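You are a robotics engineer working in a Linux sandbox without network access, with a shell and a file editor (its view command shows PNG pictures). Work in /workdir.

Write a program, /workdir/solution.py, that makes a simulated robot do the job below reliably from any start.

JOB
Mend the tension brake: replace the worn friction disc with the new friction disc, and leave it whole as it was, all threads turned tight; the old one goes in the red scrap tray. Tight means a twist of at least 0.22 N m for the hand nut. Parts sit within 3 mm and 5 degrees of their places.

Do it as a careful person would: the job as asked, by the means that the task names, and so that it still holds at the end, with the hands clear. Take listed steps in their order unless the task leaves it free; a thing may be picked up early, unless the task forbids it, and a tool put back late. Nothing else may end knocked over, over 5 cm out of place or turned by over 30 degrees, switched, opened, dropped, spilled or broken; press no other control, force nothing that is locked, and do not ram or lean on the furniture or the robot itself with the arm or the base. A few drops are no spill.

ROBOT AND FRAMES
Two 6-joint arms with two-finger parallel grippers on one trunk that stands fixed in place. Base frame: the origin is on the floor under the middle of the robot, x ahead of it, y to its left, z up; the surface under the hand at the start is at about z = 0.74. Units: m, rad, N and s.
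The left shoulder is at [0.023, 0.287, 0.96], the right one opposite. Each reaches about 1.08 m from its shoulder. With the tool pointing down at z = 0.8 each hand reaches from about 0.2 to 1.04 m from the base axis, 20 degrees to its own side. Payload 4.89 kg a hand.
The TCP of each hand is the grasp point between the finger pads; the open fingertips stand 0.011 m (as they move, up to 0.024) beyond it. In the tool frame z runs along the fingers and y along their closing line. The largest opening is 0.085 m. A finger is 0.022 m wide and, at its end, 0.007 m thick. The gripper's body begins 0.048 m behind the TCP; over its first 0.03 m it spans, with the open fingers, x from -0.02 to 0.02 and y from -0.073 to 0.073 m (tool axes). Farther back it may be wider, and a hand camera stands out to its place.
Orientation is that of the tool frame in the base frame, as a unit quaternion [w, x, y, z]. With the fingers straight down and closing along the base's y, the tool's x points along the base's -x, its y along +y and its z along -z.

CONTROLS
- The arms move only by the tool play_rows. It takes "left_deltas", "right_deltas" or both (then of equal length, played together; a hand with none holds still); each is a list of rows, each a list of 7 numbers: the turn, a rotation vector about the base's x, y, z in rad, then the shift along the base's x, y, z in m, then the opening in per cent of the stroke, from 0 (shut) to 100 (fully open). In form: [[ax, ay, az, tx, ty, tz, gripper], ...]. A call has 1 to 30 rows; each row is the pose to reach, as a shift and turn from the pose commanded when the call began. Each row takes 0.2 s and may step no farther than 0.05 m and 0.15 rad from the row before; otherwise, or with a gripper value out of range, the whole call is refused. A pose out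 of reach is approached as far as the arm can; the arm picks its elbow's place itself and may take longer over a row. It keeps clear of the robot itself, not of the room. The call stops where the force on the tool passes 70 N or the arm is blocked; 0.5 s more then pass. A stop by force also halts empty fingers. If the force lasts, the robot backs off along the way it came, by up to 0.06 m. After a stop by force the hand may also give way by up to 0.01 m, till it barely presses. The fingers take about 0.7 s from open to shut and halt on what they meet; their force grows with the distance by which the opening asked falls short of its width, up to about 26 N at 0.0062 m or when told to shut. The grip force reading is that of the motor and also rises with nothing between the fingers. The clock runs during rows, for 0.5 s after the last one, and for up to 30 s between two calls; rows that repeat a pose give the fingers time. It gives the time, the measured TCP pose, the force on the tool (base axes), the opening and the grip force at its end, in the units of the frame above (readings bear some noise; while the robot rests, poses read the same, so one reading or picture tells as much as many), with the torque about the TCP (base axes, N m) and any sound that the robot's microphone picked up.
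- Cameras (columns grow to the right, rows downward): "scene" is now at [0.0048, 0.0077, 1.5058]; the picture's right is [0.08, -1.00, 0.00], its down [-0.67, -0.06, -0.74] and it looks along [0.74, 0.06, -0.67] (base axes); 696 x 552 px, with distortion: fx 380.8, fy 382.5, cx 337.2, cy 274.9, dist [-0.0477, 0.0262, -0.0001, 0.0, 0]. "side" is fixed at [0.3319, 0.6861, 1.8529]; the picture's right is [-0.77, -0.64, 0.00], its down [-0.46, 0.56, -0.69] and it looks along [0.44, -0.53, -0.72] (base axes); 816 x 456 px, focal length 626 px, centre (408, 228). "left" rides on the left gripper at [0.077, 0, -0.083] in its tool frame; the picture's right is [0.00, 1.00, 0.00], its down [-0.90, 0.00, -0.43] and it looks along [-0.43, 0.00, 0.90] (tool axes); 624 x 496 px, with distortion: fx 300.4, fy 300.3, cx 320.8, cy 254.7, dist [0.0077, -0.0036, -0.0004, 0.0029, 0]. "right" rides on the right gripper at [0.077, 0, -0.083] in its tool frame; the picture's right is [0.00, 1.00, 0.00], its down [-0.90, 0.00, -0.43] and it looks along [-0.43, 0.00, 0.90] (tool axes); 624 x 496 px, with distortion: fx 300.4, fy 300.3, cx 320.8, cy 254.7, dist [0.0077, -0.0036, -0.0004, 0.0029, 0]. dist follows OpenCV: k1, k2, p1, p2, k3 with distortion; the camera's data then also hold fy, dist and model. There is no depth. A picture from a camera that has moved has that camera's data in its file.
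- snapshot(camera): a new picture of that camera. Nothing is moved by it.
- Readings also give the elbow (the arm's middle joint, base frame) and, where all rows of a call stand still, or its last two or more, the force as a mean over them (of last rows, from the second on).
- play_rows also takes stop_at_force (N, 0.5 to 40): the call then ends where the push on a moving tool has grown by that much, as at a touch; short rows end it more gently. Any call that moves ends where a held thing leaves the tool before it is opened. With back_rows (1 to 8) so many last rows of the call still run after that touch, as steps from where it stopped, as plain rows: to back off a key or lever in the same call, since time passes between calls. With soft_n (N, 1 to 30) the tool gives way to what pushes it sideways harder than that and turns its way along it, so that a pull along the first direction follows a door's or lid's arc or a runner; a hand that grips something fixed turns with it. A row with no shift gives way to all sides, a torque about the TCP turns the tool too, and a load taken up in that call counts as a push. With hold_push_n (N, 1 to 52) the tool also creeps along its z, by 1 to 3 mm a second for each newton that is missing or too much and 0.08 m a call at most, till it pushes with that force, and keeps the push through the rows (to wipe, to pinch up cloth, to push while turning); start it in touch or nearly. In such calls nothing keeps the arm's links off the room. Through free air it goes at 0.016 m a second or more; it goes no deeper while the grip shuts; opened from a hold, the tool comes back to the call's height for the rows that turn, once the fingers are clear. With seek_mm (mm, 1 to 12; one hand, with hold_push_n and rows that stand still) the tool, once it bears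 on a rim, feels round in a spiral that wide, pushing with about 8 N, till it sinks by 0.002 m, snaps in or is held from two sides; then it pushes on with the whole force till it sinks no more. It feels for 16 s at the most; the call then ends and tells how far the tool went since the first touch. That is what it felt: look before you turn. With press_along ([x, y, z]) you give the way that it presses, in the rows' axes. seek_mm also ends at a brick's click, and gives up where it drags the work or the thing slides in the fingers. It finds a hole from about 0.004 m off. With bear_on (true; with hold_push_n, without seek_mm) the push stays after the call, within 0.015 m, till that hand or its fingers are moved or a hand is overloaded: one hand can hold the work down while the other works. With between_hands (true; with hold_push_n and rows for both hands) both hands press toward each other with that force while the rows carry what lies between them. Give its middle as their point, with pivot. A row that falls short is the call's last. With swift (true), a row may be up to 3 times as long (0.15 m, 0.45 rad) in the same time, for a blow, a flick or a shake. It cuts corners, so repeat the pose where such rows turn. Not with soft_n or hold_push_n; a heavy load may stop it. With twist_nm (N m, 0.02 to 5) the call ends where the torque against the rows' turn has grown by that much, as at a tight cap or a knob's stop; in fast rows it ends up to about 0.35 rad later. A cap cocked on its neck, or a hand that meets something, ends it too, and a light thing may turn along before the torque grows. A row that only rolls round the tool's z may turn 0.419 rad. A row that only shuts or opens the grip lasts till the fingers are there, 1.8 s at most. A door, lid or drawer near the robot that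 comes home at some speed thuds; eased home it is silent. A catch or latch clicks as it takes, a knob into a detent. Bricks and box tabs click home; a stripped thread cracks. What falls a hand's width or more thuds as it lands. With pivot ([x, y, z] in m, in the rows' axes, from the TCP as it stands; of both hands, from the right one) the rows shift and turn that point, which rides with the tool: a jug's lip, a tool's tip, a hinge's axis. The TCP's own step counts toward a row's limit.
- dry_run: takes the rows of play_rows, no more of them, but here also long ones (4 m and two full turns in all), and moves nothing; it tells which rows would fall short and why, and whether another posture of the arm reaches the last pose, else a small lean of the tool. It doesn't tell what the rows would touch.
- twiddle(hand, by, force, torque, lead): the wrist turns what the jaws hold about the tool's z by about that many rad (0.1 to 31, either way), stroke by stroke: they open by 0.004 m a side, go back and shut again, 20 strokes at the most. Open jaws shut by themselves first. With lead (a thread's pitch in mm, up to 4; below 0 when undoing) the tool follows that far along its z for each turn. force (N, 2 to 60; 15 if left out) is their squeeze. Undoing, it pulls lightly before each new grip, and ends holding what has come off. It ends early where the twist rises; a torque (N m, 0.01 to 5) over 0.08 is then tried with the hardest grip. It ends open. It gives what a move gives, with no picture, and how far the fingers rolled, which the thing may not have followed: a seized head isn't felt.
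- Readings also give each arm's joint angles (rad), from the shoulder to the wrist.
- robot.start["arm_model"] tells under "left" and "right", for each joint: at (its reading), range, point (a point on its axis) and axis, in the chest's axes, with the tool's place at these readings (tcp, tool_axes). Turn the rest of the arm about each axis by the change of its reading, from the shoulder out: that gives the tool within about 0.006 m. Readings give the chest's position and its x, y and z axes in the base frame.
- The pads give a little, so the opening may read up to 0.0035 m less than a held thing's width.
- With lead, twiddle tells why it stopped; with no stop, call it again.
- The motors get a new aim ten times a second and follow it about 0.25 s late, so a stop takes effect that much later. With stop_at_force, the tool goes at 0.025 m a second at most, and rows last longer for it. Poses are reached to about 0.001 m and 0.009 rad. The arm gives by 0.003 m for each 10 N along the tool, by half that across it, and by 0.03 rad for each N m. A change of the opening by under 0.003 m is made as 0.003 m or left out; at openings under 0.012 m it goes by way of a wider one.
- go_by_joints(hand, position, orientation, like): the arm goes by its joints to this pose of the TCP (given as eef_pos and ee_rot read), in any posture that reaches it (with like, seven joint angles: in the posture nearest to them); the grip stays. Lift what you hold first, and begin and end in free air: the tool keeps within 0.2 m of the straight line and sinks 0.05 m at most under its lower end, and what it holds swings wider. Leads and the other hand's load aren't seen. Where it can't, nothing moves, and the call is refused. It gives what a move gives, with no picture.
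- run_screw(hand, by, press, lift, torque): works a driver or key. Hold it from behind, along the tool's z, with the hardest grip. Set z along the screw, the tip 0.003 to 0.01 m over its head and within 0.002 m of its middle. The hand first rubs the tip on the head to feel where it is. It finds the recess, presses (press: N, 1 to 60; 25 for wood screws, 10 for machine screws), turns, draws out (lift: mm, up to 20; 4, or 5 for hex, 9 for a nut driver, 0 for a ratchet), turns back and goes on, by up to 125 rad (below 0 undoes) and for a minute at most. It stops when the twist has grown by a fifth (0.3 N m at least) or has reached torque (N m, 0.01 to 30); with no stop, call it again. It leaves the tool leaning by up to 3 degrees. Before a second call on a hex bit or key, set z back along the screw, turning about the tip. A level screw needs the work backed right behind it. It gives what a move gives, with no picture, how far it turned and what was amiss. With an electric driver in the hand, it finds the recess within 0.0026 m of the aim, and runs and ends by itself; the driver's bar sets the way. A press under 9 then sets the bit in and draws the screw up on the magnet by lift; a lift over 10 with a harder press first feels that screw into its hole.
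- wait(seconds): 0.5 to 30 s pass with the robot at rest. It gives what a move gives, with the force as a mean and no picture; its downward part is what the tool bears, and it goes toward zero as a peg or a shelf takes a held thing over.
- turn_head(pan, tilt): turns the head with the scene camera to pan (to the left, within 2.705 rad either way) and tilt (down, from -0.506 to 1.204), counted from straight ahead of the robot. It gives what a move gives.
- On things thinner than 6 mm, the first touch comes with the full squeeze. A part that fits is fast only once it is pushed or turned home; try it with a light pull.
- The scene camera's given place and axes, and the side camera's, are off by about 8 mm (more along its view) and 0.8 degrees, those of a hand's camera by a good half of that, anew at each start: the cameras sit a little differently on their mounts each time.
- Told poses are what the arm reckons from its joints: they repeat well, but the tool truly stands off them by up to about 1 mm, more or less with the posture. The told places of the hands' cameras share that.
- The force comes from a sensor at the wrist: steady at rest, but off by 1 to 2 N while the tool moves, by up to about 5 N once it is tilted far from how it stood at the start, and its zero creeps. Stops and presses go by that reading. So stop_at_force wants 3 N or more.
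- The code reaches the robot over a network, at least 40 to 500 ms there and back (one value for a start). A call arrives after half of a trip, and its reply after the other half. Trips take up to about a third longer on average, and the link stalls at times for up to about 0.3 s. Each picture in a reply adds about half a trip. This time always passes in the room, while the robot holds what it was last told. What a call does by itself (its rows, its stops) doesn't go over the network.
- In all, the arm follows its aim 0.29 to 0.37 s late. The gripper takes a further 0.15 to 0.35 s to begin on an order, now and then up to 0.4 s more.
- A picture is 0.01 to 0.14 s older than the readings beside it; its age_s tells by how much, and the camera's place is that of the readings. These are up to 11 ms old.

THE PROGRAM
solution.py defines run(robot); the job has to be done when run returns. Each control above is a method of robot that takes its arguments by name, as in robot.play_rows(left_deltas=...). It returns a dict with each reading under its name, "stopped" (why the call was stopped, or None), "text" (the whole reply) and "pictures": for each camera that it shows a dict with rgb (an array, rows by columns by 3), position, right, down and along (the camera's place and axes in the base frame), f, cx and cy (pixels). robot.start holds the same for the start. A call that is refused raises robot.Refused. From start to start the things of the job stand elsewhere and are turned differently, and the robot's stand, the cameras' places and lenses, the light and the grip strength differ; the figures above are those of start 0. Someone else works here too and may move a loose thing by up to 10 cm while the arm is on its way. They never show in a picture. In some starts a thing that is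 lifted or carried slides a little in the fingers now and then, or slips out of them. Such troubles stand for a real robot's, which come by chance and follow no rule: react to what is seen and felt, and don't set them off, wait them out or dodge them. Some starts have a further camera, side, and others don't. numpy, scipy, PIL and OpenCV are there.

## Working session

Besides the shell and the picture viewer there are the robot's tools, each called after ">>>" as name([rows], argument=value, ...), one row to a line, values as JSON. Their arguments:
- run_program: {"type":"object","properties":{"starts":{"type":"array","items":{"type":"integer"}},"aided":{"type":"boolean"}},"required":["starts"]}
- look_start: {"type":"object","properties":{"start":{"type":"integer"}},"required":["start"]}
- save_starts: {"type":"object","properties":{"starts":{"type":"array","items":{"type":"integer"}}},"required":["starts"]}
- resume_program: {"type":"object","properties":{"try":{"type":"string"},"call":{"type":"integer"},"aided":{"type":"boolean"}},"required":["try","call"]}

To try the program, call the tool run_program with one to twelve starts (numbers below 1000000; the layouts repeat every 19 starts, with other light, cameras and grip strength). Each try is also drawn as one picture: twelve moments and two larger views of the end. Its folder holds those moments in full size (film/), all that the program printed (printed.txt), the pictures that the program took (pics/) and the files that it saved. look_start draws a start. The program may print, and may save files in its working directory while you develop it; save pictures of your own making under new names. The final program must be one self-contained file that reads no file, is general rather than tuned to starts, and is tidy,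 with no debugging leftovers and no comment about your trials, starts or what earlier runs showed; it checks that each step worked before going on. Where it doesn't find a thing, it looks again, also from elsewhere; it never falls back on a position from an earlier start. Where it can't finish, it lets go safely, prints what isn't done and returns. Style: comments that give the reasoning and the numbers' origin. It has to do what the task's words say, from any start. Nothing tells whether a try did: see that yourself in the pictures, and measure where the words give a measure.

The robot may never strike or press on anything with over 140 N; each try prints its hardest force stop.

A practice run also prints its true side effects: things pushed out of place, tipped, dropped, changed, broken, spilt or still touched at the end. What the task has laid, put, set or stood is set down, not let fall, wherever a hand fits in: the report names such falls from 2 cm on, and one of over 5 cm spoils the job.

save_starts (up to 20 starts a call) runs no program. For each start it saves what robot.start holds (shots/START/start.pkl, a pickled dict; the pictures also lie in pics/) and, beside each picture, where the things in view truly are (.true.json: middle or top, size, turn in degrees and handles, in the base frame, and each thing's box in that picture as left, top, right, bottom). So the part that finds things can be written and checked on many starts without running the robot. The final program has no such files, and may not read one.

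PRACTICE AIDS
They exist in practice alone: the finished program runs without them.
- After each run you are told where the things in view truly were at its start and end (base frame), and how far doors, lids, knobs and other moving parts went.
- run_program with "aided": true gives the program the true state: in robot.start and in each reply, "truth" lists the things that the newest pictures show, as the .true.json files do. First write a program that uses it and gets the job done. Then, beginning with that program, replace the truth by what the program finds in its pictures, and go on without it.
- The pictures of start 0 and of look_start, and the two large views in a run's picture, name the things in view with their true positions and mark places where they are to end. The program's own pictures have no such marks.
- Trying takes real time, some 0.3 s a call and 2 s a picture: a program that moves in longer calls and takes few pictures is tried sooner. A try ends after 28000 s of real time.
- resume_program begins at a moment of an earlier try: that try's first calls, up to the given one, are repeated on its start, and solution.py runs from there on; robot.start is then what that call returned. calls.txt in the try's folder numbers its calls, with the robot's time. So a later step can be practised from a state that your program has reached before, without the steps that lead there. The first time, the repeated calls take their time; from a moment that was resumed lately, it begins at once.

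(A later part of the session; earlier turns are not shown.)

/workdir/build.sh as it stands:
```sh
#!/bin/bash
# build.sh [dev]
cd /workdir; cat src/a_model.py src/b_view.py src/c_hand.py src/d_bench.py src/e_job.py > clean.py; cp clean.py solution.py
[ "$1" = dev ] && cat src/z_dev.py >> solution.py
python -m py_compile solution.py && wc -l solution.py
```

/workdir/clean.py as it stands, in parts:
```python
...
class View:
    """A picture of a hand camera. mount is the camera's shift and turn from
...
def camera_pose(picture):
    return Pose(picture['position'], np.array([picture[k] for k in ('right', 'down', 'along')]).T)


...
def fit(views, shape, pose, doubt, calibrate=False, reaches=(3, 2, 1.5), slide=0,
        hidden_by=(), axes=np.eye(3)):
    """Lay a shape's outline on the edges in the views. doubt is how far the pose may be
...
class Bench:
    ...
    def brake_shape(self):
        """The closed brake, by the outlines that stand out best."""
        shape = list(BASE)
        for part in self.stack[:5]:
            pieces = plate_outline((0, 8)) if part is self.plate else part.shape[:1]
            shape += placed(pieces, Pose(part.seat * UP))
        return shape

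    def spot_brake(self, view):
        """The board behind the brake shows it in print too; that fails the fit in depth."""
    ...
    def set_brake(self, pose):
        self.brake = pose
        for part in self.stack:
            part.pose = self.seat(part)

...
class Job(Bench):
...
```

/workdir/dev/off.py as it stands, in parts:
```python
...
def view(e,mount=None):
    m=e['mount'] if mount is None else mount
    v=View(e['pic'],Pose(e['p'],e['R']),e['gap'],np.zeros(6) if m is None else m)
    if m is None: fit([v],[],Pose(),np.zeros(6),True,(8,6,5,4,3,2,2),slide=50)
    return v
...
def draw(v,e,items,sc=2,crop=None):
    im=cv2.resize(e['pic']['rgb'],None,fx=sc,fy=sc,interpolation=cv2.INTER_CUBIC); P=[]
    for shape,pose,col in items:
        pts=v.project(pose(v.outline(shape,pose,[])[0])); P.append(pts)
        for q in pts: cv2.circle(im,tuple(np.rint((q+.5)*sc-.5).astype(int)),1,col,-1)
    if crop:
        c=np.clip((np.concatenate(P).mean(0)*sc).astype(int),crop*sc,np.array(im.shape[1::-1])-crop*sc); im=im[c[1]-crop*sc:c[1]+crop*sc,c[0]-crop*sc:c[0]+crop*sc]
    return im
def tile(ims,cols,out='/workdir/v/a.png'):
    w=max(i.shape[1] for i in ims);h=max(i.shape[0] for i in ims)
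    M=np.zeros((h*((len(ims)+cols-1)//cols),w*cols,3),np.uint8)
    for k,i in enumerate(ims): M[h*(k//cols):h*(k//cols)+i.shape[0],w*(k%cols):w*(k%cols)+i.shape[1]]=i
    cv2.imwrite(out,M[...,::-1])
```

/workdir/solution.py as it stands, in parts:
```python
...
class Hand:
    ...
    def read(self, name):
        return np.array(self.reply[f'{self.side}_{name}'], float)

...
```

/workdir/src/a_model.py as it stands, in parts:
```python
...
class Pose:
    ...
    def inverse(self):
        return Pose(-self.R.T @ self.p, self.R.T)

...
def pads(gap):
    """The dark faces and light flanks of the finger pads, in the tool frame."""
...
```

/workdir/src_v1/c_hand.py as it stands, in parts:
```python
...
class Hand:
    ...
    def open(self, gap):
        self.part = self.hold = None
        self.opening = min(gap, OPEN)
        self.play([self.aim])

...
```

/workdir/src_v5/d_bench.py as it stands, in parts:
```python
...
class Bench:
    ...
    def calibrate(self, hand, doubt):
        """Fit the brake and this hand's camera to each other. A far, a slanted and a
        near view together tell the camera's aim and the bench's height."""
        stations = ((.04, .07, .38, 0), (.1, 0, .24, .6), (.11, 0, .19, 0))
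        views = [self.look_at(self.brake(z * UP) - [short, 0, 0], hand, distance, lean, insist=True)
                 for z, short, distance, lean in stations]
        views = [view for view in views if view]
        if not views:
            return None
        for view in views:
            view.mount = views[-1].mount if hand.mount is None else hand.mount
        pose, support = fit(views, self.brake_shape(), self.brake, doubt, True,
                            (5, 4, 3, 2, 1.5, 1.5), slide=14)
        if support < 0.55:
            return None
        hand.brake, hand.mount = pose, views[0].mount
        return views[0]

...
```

View /workdir/v/a.png

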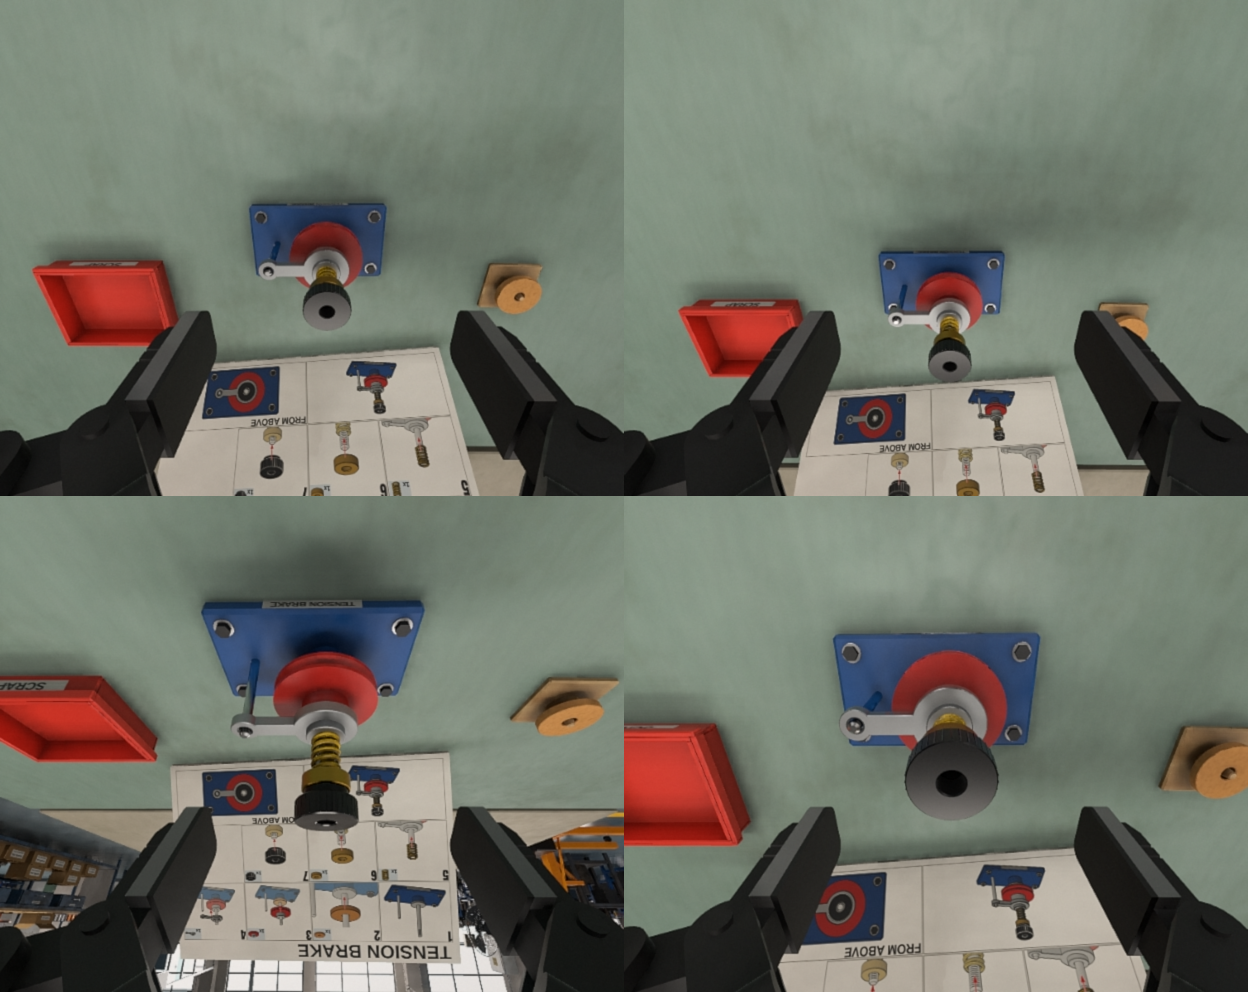

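```bash
cd /workdir; cat > dev/pics.py <<'E'
import sys,json; sys.path.insert(0,'/workdir')
from dev.off import *
CAM=Pose([0.077,0,-0.083],np.array([[0,1,0],[-0.9019,0,-0.4318],[-0.4318,0,0.9019]]).T)
def load(path):
    pic=json.load(open(path+'.json')); pic['rgb']=cv2.imread(path+'.png')[...,::-1].copy()
    tool=camera_pose(pic)@CAM.inverse()
    return dict(pic=pic,p=tool.p,R=tool.R,gap=0.0852,mount=None)
E
cat > dev/f110.py <<'E'
from dev.pics import *
R='runs/026_start110/pics/'
E=[load(R+f'{i:03d}_left') for i in (4,6,9,11)]
J=Job(FR)
for e in E:
    v=View(e['pic'],Pose(e['p'],e['R']),e['gap'],np.zeros(6))
    s=fit([v],[],Pose(),np.zeros(6),True,(8,6,5,4,3,2,2),slide=50)[1]
    print('pads',round(s,2),1000*v.mount)
v=view(E[0]); m=v.mount.copy(); g=J.spot_brake(v); print('guess',1000*g.p,np.degrees(g.yaw))
J.set_brake(g)
V=[view(e,m) for e in E[1:]]
pose,sup=fit(V,J.brake_shape(),g,[.01,.01,.005,0,0,.05],True,(5,4,3,2,1.5,1.5),slide=14)
print(1000*pose.p,np.degrees(pose.yaw),sup,1000*V[0].mount)
ims=[draw(v,E[0],[(J.brake_shape(),g,(255,255,0)),(pads(v.gap),v.tool,(0,255,255))],1)]
ims+=[draw(v,e,[(J.brake_shape(),pose,(255,255,0)),(pads(v.gap),v.tool,(0,255,255))],1) for v,e in zip(V,E[1:])]
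tile(ims,2)
E
python -m dev.f110
```

```text
pads 0.48 [-3.6  5.8  4.4 -2.7 -4.1  2.1]
pads 0.48 [-3.7  6.1  3.8 -3.1 -5.2 -0.8]
pads 0.48 [-3.3  6.3  3.5 -1.4 -6.4  4.5]
pads 0.27 [-12.1 -10.1  -2.5 -11.4  -3.2  14.3]
guess [784.   49.9 740. ] -90.6529711679365
[779.3  48.9 740. ] -89.864419896216 0.7587609832919795 [-3.4  2.3 12.  -0.4 -6.1  3. ]
```

View /workdir/v/a.png

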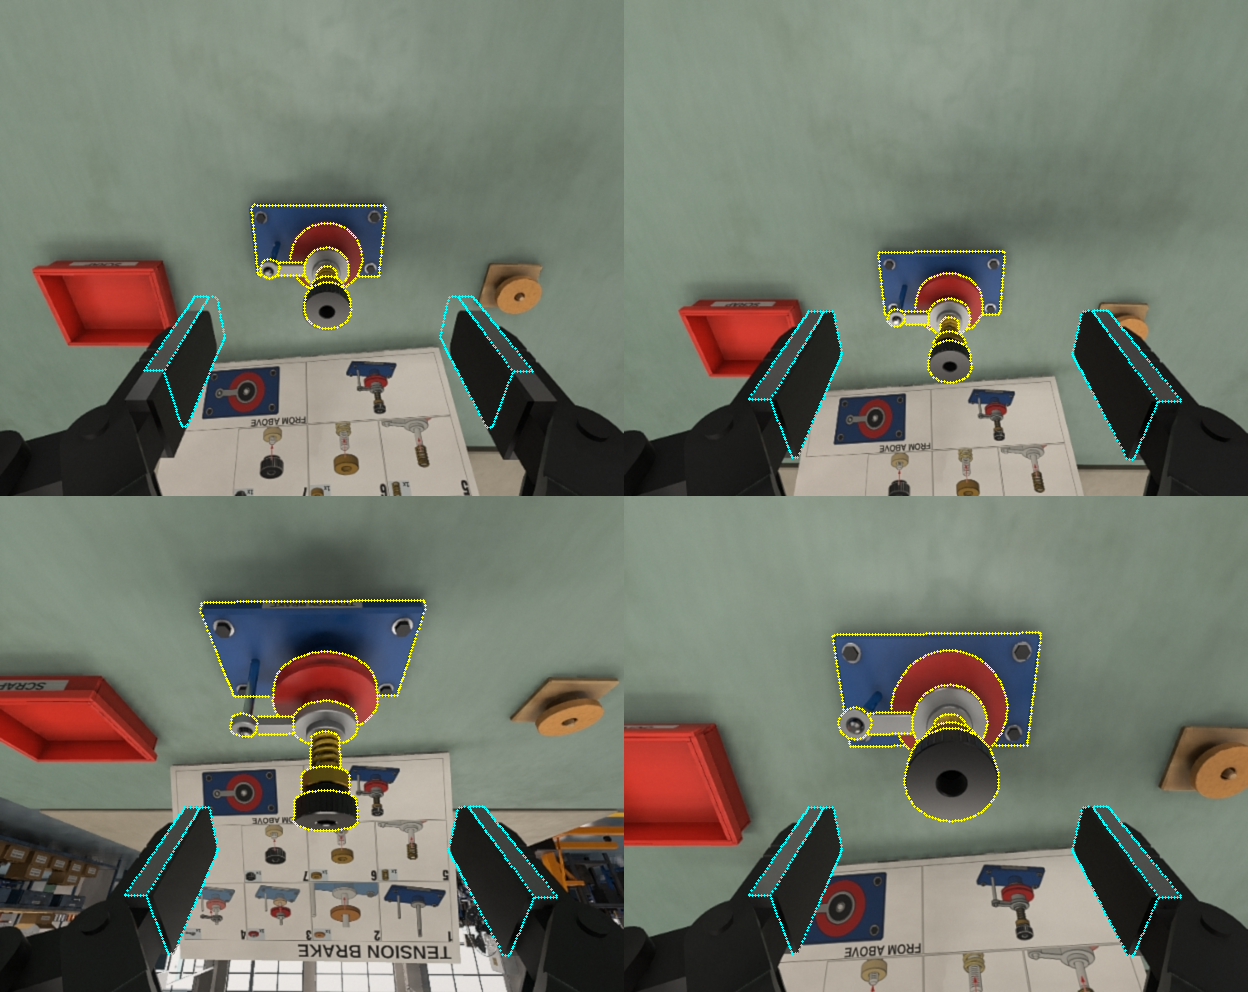

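```bash
cd /workdir; cat > dev/mounts.py <<'E'
from dev.pics import *
import glob,re,os
from multiprocessing import Pool
def calib(e,depths):
    out=[]
    for d in depths:
        v=View(e['pic'],Pose(e['p'],e['R']),e['gap'],np.array([0,0,d,0,0,0.]))
        s=fit([v],[],Pose(),np.zeros(6),True,(8,6,5,4,3,2,2),slide=50)[1]
        out.append((s,v.mount))
    return out
def one(a):
    n,side,f=a
    e=load(f); t=time.process_time(); o=calib(e,[0,-.015,-.0075,.0075,.015]); t=time.process_time()-t
    s,m=max(o,key=lambda x:x[0])
    return n,side,[x[0] for x in o],m,t
if __name__=='__main__':
    seen={}
    for d in sorted(glob.glob('runs/0*_start*')):
        n=int(re.search(r'start(\d+)',d).group(1))
        for side in('left','right'):
            f=sorted(glob.glob(d+f'/pics/*_{side}.png'))
            if len(f)>1: seen[n,side]=f[1][:-4]
    with Pool(os.cpu_count()) as P: R=P.map(one,[(n,s,f) for (n,s),f in sorted(seen.items())])
    M=np.array([r[3] for r in R])
    for r in R:
        if r[2][0]<0.75 or max(r[2])<0.8: print(r[0],r[1],np.round(r[2],2).tolist(),1000*r[3])
    print(len(R),'std',1000*M.std(0),'max',1000*abs(M).max(0),'mean',1000*M.mean(0),'time',np.mean([r[4] for r in R]))
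    print(np.percentile([max(r[2]) for r in R],[0,5,25,50,100]).round(2).tolist())
E
nproc; OMP_NUM_THREADS=1 OPENBLAS_NUM_THREADS=1 timeout 560 python -m dev.mounts
```

```text
2
0 right [0.51, 0.28, 0.25, 0.87, 0.87] [-1.7  3.1 11.3  3.2  5.5  1.6]
1 right [0.52, 0.34, 0.33, 0.36, 0.28] [-4.7  5.9  0.4 -1.7  1.8 -6.7]
3 right [0.64, 0.38, 0.88, 0.52, 0.26] [ 7.3  3.2 -6.6 -0.5 -1.   2.5]
6 right [0.37, 0.3, 0.5, 0.23, 0.21] [  4.7   1.5  -7.5 -19.2   5.9  11.3]
8 left [0.09, 0.14, 0.15, 0.18, 0.09] [  1.8 -14.7   9.5  11.5   1.5 -14.4]
8 right [0.45, 0.31, 0.36, 0.72, 0.33] [-0.6 -3.2  7.1 -1.6  6.8 -7.6]
9 right [0.5, 0.42, 0.46, 0.35, 0.28] [ 5.1  5.8 -2.4 10.  -7.7  3.7]
10 left [0.58, 0.3, 0.47, 0.85, 0.57] [ 3.   1.2  5.7  1.8 -3.8 -7.1]
10 right [0.43, 0.26, 0.45, 0.92, 0.63] [ 1.8  5.   5.6  3.3 -0.8 -8.3]
11 left [0.79, 0.26, 0.41, 0.39, 0.29] [-0.1  3.8 -0.3 -0.9  3.3 -3.9]
12 right [0.41, 0.43, 0.46, 0.25, 0.26] [  3.2   0.9  -7.5 -12.6   6.8  20.8]
14 right [0.58, 0.3, 0.26, 0.91, 0.65] [-2.6 -2.   7.9 -7.6 -4.1  4.1]
17 left [0.59, 0.27, 0.43, 0.91, 0.63] [-0.7 -0.   8.  -3.2  1.7 -4.3]
17 right [0.46, 0.4, 0.24, 0.92, 0.62] [ 1.6 -2.3  8.  -2.4  8.6 -3.1]
18 left [0.54, 0.27, 0.29, 0.94, 0.61] [-0.9  1.7  8.2  1.6  7.1  7.1]
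18 right [0.67, 0.4, 0.87, 0.26, 0.31] [-6.   5.5 -8.8  7.1  3.3  8.3]
19 left [0.57, 0.32, 0.47, 0.9, 0.62] [-0.1 -2.6  6.   1.8 -7.7  4.1]
20 left [0.55, 0.23, 0.54, 0.91, 0.62] [ 0.6 -1.5  7.  -1.1 -3.5  0.8]
20 right [0.44, 0.4, 0.88, 0.23, 0.16] [ 5.7 -0.5 -7.5  4.7  3.8  7.2]
25 right [0.61, 0.4, 0.91, 0.43, 0.25] [-0.3  2.  -8.1 -5.   1.5 -1.2]
27 left [0.58, 0.28, 0.31, 0.9, 0.62] [ 0.5 -2.1  9.  -4.6  2.3  2.8]
28 right [0.5, 0.43, 0.89, 0.56, 0.24] [-3.9 -1.  -4.8  1.3  6.   8.8]
32 left [0.58, 0.22, 0.37, 0.9, 0.61] [-1.4  0.2  9.2  2.4  4.6  0.3]
41 left [0.38, 0.27, 0.31, 0.92, 0.61] [-2.2  0.5  7.8  3.7  6.1 -3.7]
42 left [0.62, 0.41, 0.89, 0.61, 0.18] [  3.3  -3.3  -4.6  -0.1 -10.5  -3.3]
44 left [0.57, 0.32, 0.39, 0.91, 0.63] [-2.7  1.8  6.9  1.6  1.4  7.5]
45 left [0.61, 0.52, 0.85, 0.57, 0.23] [ 1.2 -1.8 -6.1  4.3 -2.6  0.8]
45 right [0.6, 0.23, 0.21, 0.89, 0.63] [ 0.2  3.5  7.8  1.4  8.4 -0.7]
50 left [0.58, 0.42, 0.85, 0.36, 0.26] [-1.9 -0.9 -5.4 -2.  -0.7 -1.5]
51 left [0.55, 0.26, 0.42, 0.87, 0.6] [ -1.6   3.1   6.5   3.9  -4.5 -11.2]
55 left [0.52, 0.2, 0.36, 0.9, 0.62] [ 0.8 -0.2 10.   8.8  7.2  1.1]
57 right [0.42, 0.26, 0.45, 0.88, 0.58] [-3.4  4.5  4.7  3.1  5.5 -1.2]
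59 right [0.62, 0.91, 0.91, 0.39, 0.16] [ 0.6 -2.5 -9.4 -5.4  2.7  1. ]
60 left [0.62, 0.42, 0.93, 0.2, 0.17] [ 2.4  3.1 -9.9  4.3  7.2  5.2]
63 left [0.45, 0.34, 0.32, 0.88, 0.62] [ 1.4  5.2  8.7 -3.7  2.3 -3. ]
64 left [0.48, 0.28, 0.4, 0.85, 0.62] [-1.5 -1.8 10.4  6.4  5.4  5.2]
66 left [0.6, 0.89, 0.89, 0.48, 0.21] [ 3.6 -3.7 -8.9 -0.3 -0.5  1. ]
67 right [0.43, 0.25, 0.46, 0.93, 0.63] [ 3.1  2.7  6.2 -1.3  3.8 -1.2]
68 left [0.67, 0.48, 0.92, 0.34, 0.23] [-2.3  4.5 -4.6  0.6  2.1 -1.6]
70 left [0.47, 0.22, 0.23, 0.43, 0.88] [-4.   2.5 11.6  2.7 -0.4 -0.3]
70 right [0.55, 0.38, 0.31, 0.91, 0.62] [ 3.4 -0.9  9.3  0.7  5.6 -7.7]
72 left [0.46, 0.28, 0.43, 0.89, 0.56] [-2.1  2.8  6.3  3.7  3.5 -5.1]
74 right [0.38, 0.84, 0.84, 0.23, 0.24] [ 7.1 -7.8 -9.5 -1.1  1.2  1.7]
75 right [0.55, 0.35, 0.45, 0.94, 0.64] [-0.6  2.7  6.4 -1.7 -5.8 -0.4]
78 left [0.43, 0.31, 0.35, 0.92, 0.26] [-6.3  2.   5.3 -2.4 -1.5 -5. ]
100 left [0.57, 0.37, 0.34, 0.9, 0.63] [ 2.1  2.5  7.9 -8.9 -8.2  7.8]
101 left [0.51, 0.36, 0.41, 0.83, 0.6] [-0.   1.5  6.9 -4.2  3.4 -1.5]
102 left [0.53, 0.2, 0.46, 0.89, 0.62] [ 0.5 -2.7  7.8 -9.5 -5.3 -1.7]
102 right [0.55, 0.88, 0.88, 0.21, 0.27] [-1.1  1.2 -9.9 -4.5  5.8  0.1]
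104 left [0.37, 0.31, 0.38, 0.79, 0.53] [-3.6  2.6  5.1  1.1  5.2  1.8]
104 right [0.54, 0.23, 0.23, 0.9, 0.6] [-2.8 -0.4  8.9  2.6 -6.6  1.4]
105 left [0.58, 0.89, 0.89, 0.43, 0.22] [  2.5   2.7 -10.   -3.5   5.1   1.9]
106 right [0.57, 0.3, 0.43, 0.88, 0.61] [ 1.4 -0.8  7.3  4.2  3.8 -3.7]
108 left [0.39, 0.24, 0.5, 0.89, 0.59] [ 3.2  4.3  5.  -5.6  1.9 -9.5]
108 right [0.59, 0.25, 0.3, 0.93, 0.63] [ 1.7  1.7  7.5  1.3 -1.8 -0.3]
109 left [0.57, 0.34, 0.36, 0.85, 0.61] [ 5.3 -3.7  7.  -1.2  1.8 -5.2]
109 right [0.74, 0.27, 0.48, 0.91, 0.63] [ 1.5 -2.1  7.2  1.5 -2.4  5.8]
110 left [0.48, 0.24, 0.27, 0.42, 0.9] [-3.5  2.  12.1 -4.5 -5.   2.5]
111 right [0.53, 0.32, 0.35, 0.92, 0.51] [-3.9 -0.2  9.6 -3.1 -6.1  0.9]
158 std [2.9 3.  5.4 4.6 5.1 5.1] max [ 8.3 14.7 12.1 19.2 13.9 20.8] mean [ 0.3  0.4  1.2  0.1  1.4 -0.3] time 0.7672901855189873
[0.18, 0.8, 0.87, 0.89, 0.95]
```

```bash
cd /workdir; cat dev/ed.py; python - <<'E'
from dev.ed import *
import inspect
E
grep -n "MOUNT_DOUBT\|hand.mount\|self.mount" src/*.py
```

```text
def sub(s,a,b):
    assert s.count(a)==1,(s.count(a),a)
    return s.replace(a,b)
def cut(s,a,b,new):
    i=s.index(a); j=s.index(b,i); return s[:i]+new+s[j:]
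src/b_view.py:16:        self.tool, self.gap, self.mount = tool, gap, mount
src/b_view.py:21:        return self.told @ Pose().nudged(self.mount if mount is None else mount)
src/b_view.py:205:MOUNT_DOUBT = [0.005] * 3 + [0.008] * 3
src/b_view.py:214:    prior = np.r_[doubt, MOUNT_DOUBT if calibrate else np.zeros(6)]
src/c_hand.py:22:        self.mount = None  # of its camera, once calibrated
src/c_hand.py:64:        return View(picture, self.pose, self.gap, np.zeros(6) if self.mount is None else self.mount)
src/d_bench.py:108:        if hand.mount is None:
src/d_bench.py:110:                hand.mount = view.mount
src/d_bench.py:160:            view.mount = views[-1].mount if hand.mount is None else hand.mount
src/d_bench.py:165:        hand.brake, hand.mount = pose, views[0].mount
```

>>> save_starts(starts=[500,501,502,503,504,505,506,507,508,509,510,511,512,513,514,515,516,517,518,519])

```text
shots/500: start.pkl, pics/000_scene.true.json, pics/000_right.true.json, pics/000_left.true.json, pics/000_side.true.json
shots/501: start.pkl, pics/000_scene.true.json, pics/000_right.true.json, pics/000_left.true.json, pics/000_side.true.json
shots/502: start.pkl, pics/000_scene.true.json, pics/000_right.true.json, pics/000_left.true.json, pics/000_side.true.json
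shots/503: start.pkl, pics/000_scene.true.json, pics/000_right.true.json, pics/000_left.true.json, pics/000_side.true.json
shots/504: start.pkl, pics/000_scene.true.json, pics/000_right.true.json, pics/000_left.true.json, pics/000_side.true.json
shots/505: start.pkl, pics/000_scene.true.json, pics/000_right.true.json, pics/000_left.true.json, pics/000_side.true.json
shots/506: start.pkl, pics/000_scene.true.json, pics/000_right.true.json, pics/000_left.true.json, pics/000_side.true.json
shots/507: start.pkl, pics/000_scene.true.json, pics/000_right.true.json, pics/000_left.true.json, pics/000_side.true.json
shots/508: start.pkl, pics/000_scene.true.json, pics/000_right.true.json, pics/000_left.true.json, pics/000_side.true.json
shots/509: start.pkl, pics/000_scene.true.json, pics/000_right.true.json, pics/000_left.true.json, pics/000_side.true.json
shots/510: start.pkl, pics/000_scene.true.json, pics/000_right.true.json, pics/000_left.true.json, pics/000_side.true.json
shots/511: start.pkl, pics/000_scene.true.json, pics/000_right.true.json, pics/000_left.true.json, pics/000_side.true.json
shots/512: start.pkl, pics/000_scene.true.json, pics/000_right.true.json, pics/000_left.true.json, pics/000_side.true.json
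shots/513: start.pkl, pics/000_scene.true.json, pics/000_right.true.json, pics/000_left.true.json, pics/000_side.true.json
shots/514: start.pkl, pics/000_scene.true.json, pics/000_right.true.json, pics/000_left.true.json, pics/000_side.true.json
shots/515: start.pkl, pics/000_scene.true.json, pics/000_right.true.json, pics/000_left.true.json, pics/000_side.true.json
shots/516: start.pkl, pics/000_scene.true.json, pics/000_right.true.json, pics/000_left.true.json, pics/000_side.true.json
shots/517: start.pkl, pics/000_scene.true.json, pics/000_right.true.json, pics/000_left.true.json, pics/000_side.true.json
shots/518: start.pkl, pics/000_scene.true.json, pics/000_right.true.json, pics/000_left.true.json, pics/000_side.true.json
shots/519: start.pkl, pics/000_scene.true.json, pics/000_right.true.json, pics/000_left.true.json, pics/000_side.true.json
```

```bash
cd /workdir; python - <<'E'
from dev.ed import *
p='src/b_view.py'; s=open(p).read()
s=s.rstrip('\n')+'''


def find_mount(view):
    """Calibrate a view by the finger pads alone; True if they fit. Along its view the camera may
    be off by over 10 mm, and a fit only finds its way from about 3 mm, so it is begun at many depths.
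    At the right one about 0.9 of the pads' outline lies on edges, at others up to about 0.6."""
    found = []
    for depth in np.arange(-0.021, 0.022, 0.003):
        view.mount = np.array([0, 0, depth, 0, 0, 0])
        _, support = fit([view], [], Pose(), np.zeros(6), True, (8, 6, 5, 4, 3, 2, 2), slide=50)
        found.append((support, view.mount))
    support, view.mount = max(found, key=lambda entry: entry[0])
    return support > 0.7


'''
open(p,'w').write(s)
p='src/d_bench.py'; s=open(p).read()
s=sub(s,'''        if hand.mount is None:
            if fit([view], [], Pose(), np.zeros(6), True, (8, 6, 5, 4, 3, 2, 2), slide=50)[1] > 0.5:
                hand.mount = view.mount
''','''        if hand.mount is None and find_mount(view):
            hand.mount = view.mount
''')
s=sub(s,'''        if support < 0.55:
            return None
''','''        if support < 0.55:
            hand.mount = None  # it may be at fault, and is found anew in the next view
            return None
''')
open(p,'w').write(s)
E
./build.sh; grep -n -B6 -A3 "^# -* hands" solution.py
cat > dev/mounts2.py <<'E'
from dev.pics import *
import glob,re,os
from multiprocessing import Pool
def one(a):
    n,side,f=a
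    e=load(f)
    if 'shots' in f:
        S=pickle.load(open(os.path.dirname(os.path.dirname(f))+'/start.pkl','rb')); e['gap']=S[side+'_finger_gap']
    v=View(e['pic'],Pose(e['p'],e['R']),e['gap'],np.zeros(6)); t=time.process_time()
    ok=find_mount(v); t=time.process_time()-t; m=v.mount.copy()
    s=fit([v],[],Pose(),np.zeros(6),True,(2,))[1]
    return n,side,ok,s,m,t,f
if __name__=='__main__':
    seen={}
    for d in sorted(glob.glob('runs/0*_start*')):
        n=int(re.search(r'start(\d+)',d).group(1))
        for side in('left','right'):
            f=sorted(glob.glob(d+f'/pics/*_{side}.png'))
            if len(f)>1 and int(d[5:8])>=12: seen[n,side]=f[1][:-4]
    for d in sorted(glob.glob('shots/5??')):
        for side in('left','right'): seen[int(d[6:]),side]=d+f'/pics/000_{side}'
    with Pool(2) as P: R=P.map(one,[(n,s,f) for (n,s),f in sorted(seen.items())])
    M=np.array([r[4] for r in R if r[2]])
    for r in R:
        if r[3]<0.8 or not r[2]: print(r[0],r[1],r[2],round(r[3],2),1000*r[4],r[6])
    print(len(R),'std',1000*M.std(0),'max',1000*abs(M).max(0),'mean',1000*M.mean(0),'time',np.mean([r[5] for r in R]))
    print(np.percentile([r[3] for r in R],[0,5,25,50,100]).round(2).tolist())
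E
OMP_NUM_THREADS=1 OPENBLAS_NUM_THREADS=1 timeout 560 python -m dev.mounts2
```

```text
1528 solution.py
606-    support, view.mount = max(found, key=lambda entry: entry[0])
607-    return support > 0.7
608-
609-
610-
611-
612:# --------------------------------------------------------------------- hands
613-
614-OPEN = 0.085
615-SPARE = 0.016  # the fingers open this much wider than the part
104 left True 0.79 [-3.6  2.6  5.1  1.1  5.1  1.8] runs/026_start104/pics/003_left
187 std [2.8 2.7 5.3 4.4 5.2 4.5] max [ 7.3  7.8 13.6 12.4 17.1 13. ] mean [ 0.3  0.3  1.2  0.3  1.6 -0.5] time 2.242746867074866
[0.79, 0.84, 0.87, 0.9, 0.95]
```

```bash
cd /workdir; tail -5 src/b_view.py | cat -A | cut -c1-80; head -4 src/c_hand.py | cat -A | cut -c1-80; diff -r src_v5 src; cat src/z_dev.py | head -120
```

```text
        found.append((support, view.mount))$
    support, view.mount = max(found, key=lambda entry: entry[0])$
    return support > 0.7$
$
$
$
$
# --------------------------------------------------------------------- hands$
$
diff -r src_v5/b_view.py src/b_view.py
255a256,270
> 
> 
> def find_mount(view):
>     """Calibrate a view by the finger pads alone; True if they fit. Along its view the camera may
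>     be off by over 10 mm, and a fit only finds its way from about 3 mm, so it is begun at many depths.
>     At the right one about 0.9 of the pads' outline lies on edges, at others up to about 0.6."""
>     found = []
>     for depth in np.arange(-0.021, 0.022, 0.003):
>         view.mount = np.array([0, 0, depth, 0, 0, 0])
>         _, support = fit([view], [], Pose(), np.zeros(6), True, (8, 6, 5, 4, 3, 2, 2), slide=50)
>         found.append((support, view.mount))
>     support, view.mount = max(found, key=lambda entry: entry[0])
>     return support > 0.7
> 
> 
diff -r src_v5/d_bench.py src/d_bench.py
108,110c108,109
<         if hand.mount is None:
<             if fit([view], [], Pose(), np.zeros(6), True, (8, 6, 5, 4, 3, 2, 2), slide=50)[1] > 0.5:
<                 hand.mount = view.mount
---
>         if hand.mount is None and find_mount(view):
>             hand.mount = view.mount
163a163
>             hand.mount = None  # it may be at fault, and is found anew in the next view


# ---- DEV WRAPPER (not part of the final program)
import pickle, sys, time, traceback
_run = run
FAULTS = {}
class _Spy:
    def __init__(s, robot):
        s._r = robot; s.start = robot.start; s.Refused = robot.Refused; s.f = open('trace.txt', 'w'); s.log = []; s.n = 0; s.last = robot.start
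        s.seen = set(); s.drops = 0; s.rng = np.random.default_rng(int(robot.start['pictures']['scene']['rgb'].sum()))
    def __getattr__(s, name):
        def call(**k):
            fr = sys._getframe(1); names = []; job = None
            while fr:
                if fr.f_code.co_name not in ('play', '<genexpr>', '<lambda>', 'run', '<module>') and 'solution' in fr.f_code.co_filename: names.append(fr.f_code.co_name)
                if isinstance(fr.f_locals.get('self'), Job):
                    job = fr.f_locals['self']
                    if fr.f_code.co_name == 'bring': names[-1] = fr.f_locals['part'].name.split()[-1][:6] + '>' + fr.f_locals['goal'][:3]
                fr = fr.f_back
            inj = ''
            if name == 'play_rows' and FAULTS and job.active.part and names[:2] == ['move', 'travel'] and s.drops < 4:
                key = (job.active.part.name, names[-1]); rows = k[job.active.side + '_deltas']
                if key not in s.seen and len(rows) > 6:
                    s.seen.add(key)
                    if s.rng.random() < FAULTS.get(key[0], 0.25):
                        i = s.rng.integers(0, len(rows) - 4); i = len(rows) - 4 if key[0] == 'worn disc' else i; s.drops += 1; inj = f'INJECT row {i}/{len(rows)}'; print('   (inject', key, ')')
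                        for row in rows[i:]: row[6] = 100.
            r0 = getattr(s._r, name)(**k); s.n += 1; r = s.last = {**s.last, **r0}
            side = k.get('camera') or ('right' if 'right_deltas' in k else 'left' if 'left_deltas' in k else job.active.side)
            h = job.hands[side == 'right']; T = {t['name']: t for t in r.get('truth') or []}
            p = np.array(r[side + '_eef_pos']); R = Rotation.from_quat(np.roll(r[side + '_ee_rot'], -1)).as_matrix(); msg = ''
            if h.part:
                t = next((t for n, t in T.items() if n.replace(' friction', '') == h.part.name), None)
                if t:
                    c = np.array(t['centre']); a = np.radians(t['yaw'])
                    if not h.part.round: c = c - .024 * np.array([np.cos(a), np.sin(a), 0])
                    msg = f"held_err {((c - Pose(p, R)(h.hold(h.part.height / 2 * UP))) * 1e3).round(1)} tilt {t['tilt']} yaw {t['yaw']}"
            extra = [l[:150] for l in r['text'].split('\n') if l.startswith(('heard', 'stopped', 'went', 'row ')) or 'short' in l or 'since the first' in l]
            print(s.n, r['time_s'], side[0], '/'.join(names[::-1]), (p * 1e3).round(1), 'f', r[side + '_contact_force'], 'tz', r[side + '_wrist_torque'][2], 'gap', r[side + '_finger_gap'], msg, extra or '', inj, file=s.f, flush=True)
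            if name == 'snapshot':
                c = dict(r['pictures'][side]); c['rgb'] = cv2.imencode('.png', c['rgb'])[1]
                s.log.append(dict(n=s.n, tag='/'.join(names[::-1]), cam=side, pic=c, truth=T, p=p, R=R, gap=r[side + '_finger_gap'], t=r['time_s'], mount=h.mount,
                                  brake=job.brake and (job.brake.p, job.brake.R), held=h.part and (h.part.name, h.hold.p, h.hold.R), things={t.name: (t.pose.p, t.pose.R) for t in job.things if t.pose}))
            return r0
        return call
def run(robot):
    spy = _Spy(robot)
    try: _run(spy)
    finally: pickle.dump(spy.log, open('log.pkl', 'wb'))
HEM = False
if HEM:
    _steps = Job.steps
    def _hem(self):
        J = self
        rng = J.active.robot.rng; c = J.stack[int(rng.choice([1, 1, 0]))]; J.locate(c, J.main); real = c.pose
        for _ in range(200):
            a = rng.uniform(-np.pi, np.pi); r = 0.0285 + c.radius
            c.pose = J.brake @ Pose([r * np.cos(a), r * np.sin(a), 0.012])
            g = abs(r * np.sin(a)) < .04 and apart(c.pose.p, J.brake([.063, 0, 0])) > c.radius + .007 and J.choose_grip(c, J.main)
            if g and g[2].tilt < .1 and abs(tool_angles(g[1].R)[1]) < .8:
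                J.stack[4].pose, keep = J.seat(J.stack[4]), J.stack[4].pose; hemmed = not J.choose_grip(c, J.main); J.stack[4].pose = keep
                if hemmed: break
        hand, tool, target, width = g; c.pose = real; pick = tool + (real.p - target.p); print('   (hem', c.name, target.p.round(3), hemmed, ')')
        J.use(hand); hand.opening = width + SPARE; J.travel(hand, pick + .04 * UP); hand.feel(pick, 6); hand.grasp(c, tool.inverse() @ target, width); J.lift_off(hand)
        J.travel(hand, tool + .06 * UP); hand.feel(tool + -.004 * UP, 4, step=.002); hand.release(); hand.back_off(); c.pose = target; c.sure = False
    def steps(J):
        for name, f in _steps(J):
            yield name, f
            if 'scrap' in name: yield 'hem', lambda: _hem(J)
    Job.steps = steps
```

```bash
cd /workdir; python - <<'E'
from dev.ed import *
p='src/b_view.py'; s=open(p).read().rstrip('\n')+'\n'
s=cut(s,'    """Calibrate a view by the finger pads alone','    found = []\n    for depth','''    """Calibrate a view by the finger pads alone; True if they fit. The camera's error is largest
    along its view, and the fit only finds its way from about 3 mm, so it is begun at depths of up
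    to four times the doubt. The right one lays 0.9 of the outline on edges, others 0.6 or less."""
''')
open(p,'w').write(s)
E
./build.sh; sed -n 592,614p solution.py; awk 'length>105' solution.py | wc -l; md5sum solution.py; rm -rf src_v6; cp -r src src_v6
```

```text
1526 solution.py
        view.mount = mount
    hits = [s[-1] * (abs(m) < 1) for m, s in zip(misses(x), seen) if not (shape and s[1])]
    return now, float(np.concatenate(hits).mean()) if hits else 0.0


def find_mount(view):
    """Calibrate a view by the finger pads alone; True if they fit. The camera's error is largest
    along its view, and the fit only finds its way from about 3 mm, so it is begun at depths of up
    to four times the doubt. The right one lays 0.9 of the outline on edges, others 0.6 or less."""
    found = []
    for depth in np.arange(-0.021, 0.022, 0.003):
        view.mount = np.array([0, 0, depth, 0, 0, 0])
        _, support = fit([view], [], Pose(), np.zeros(6), True, (8, 6, 5, 4, 3, 2, 2), slide=50)
        found.append((support, view.mount))
    support, view.mount = max(found, key=lambda entry: entry[0])
    return support > 0.7


# --------------------------------------------------------------------- hands

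OPEN = 0.085
SPARE = 0.016  # the fingers open this much wider than the part
# From the arm model: tool length, sideways offset and last link of the wrist,
0
c72e0949cf0fb55f3b9c735c24f14c57  solution.py
```

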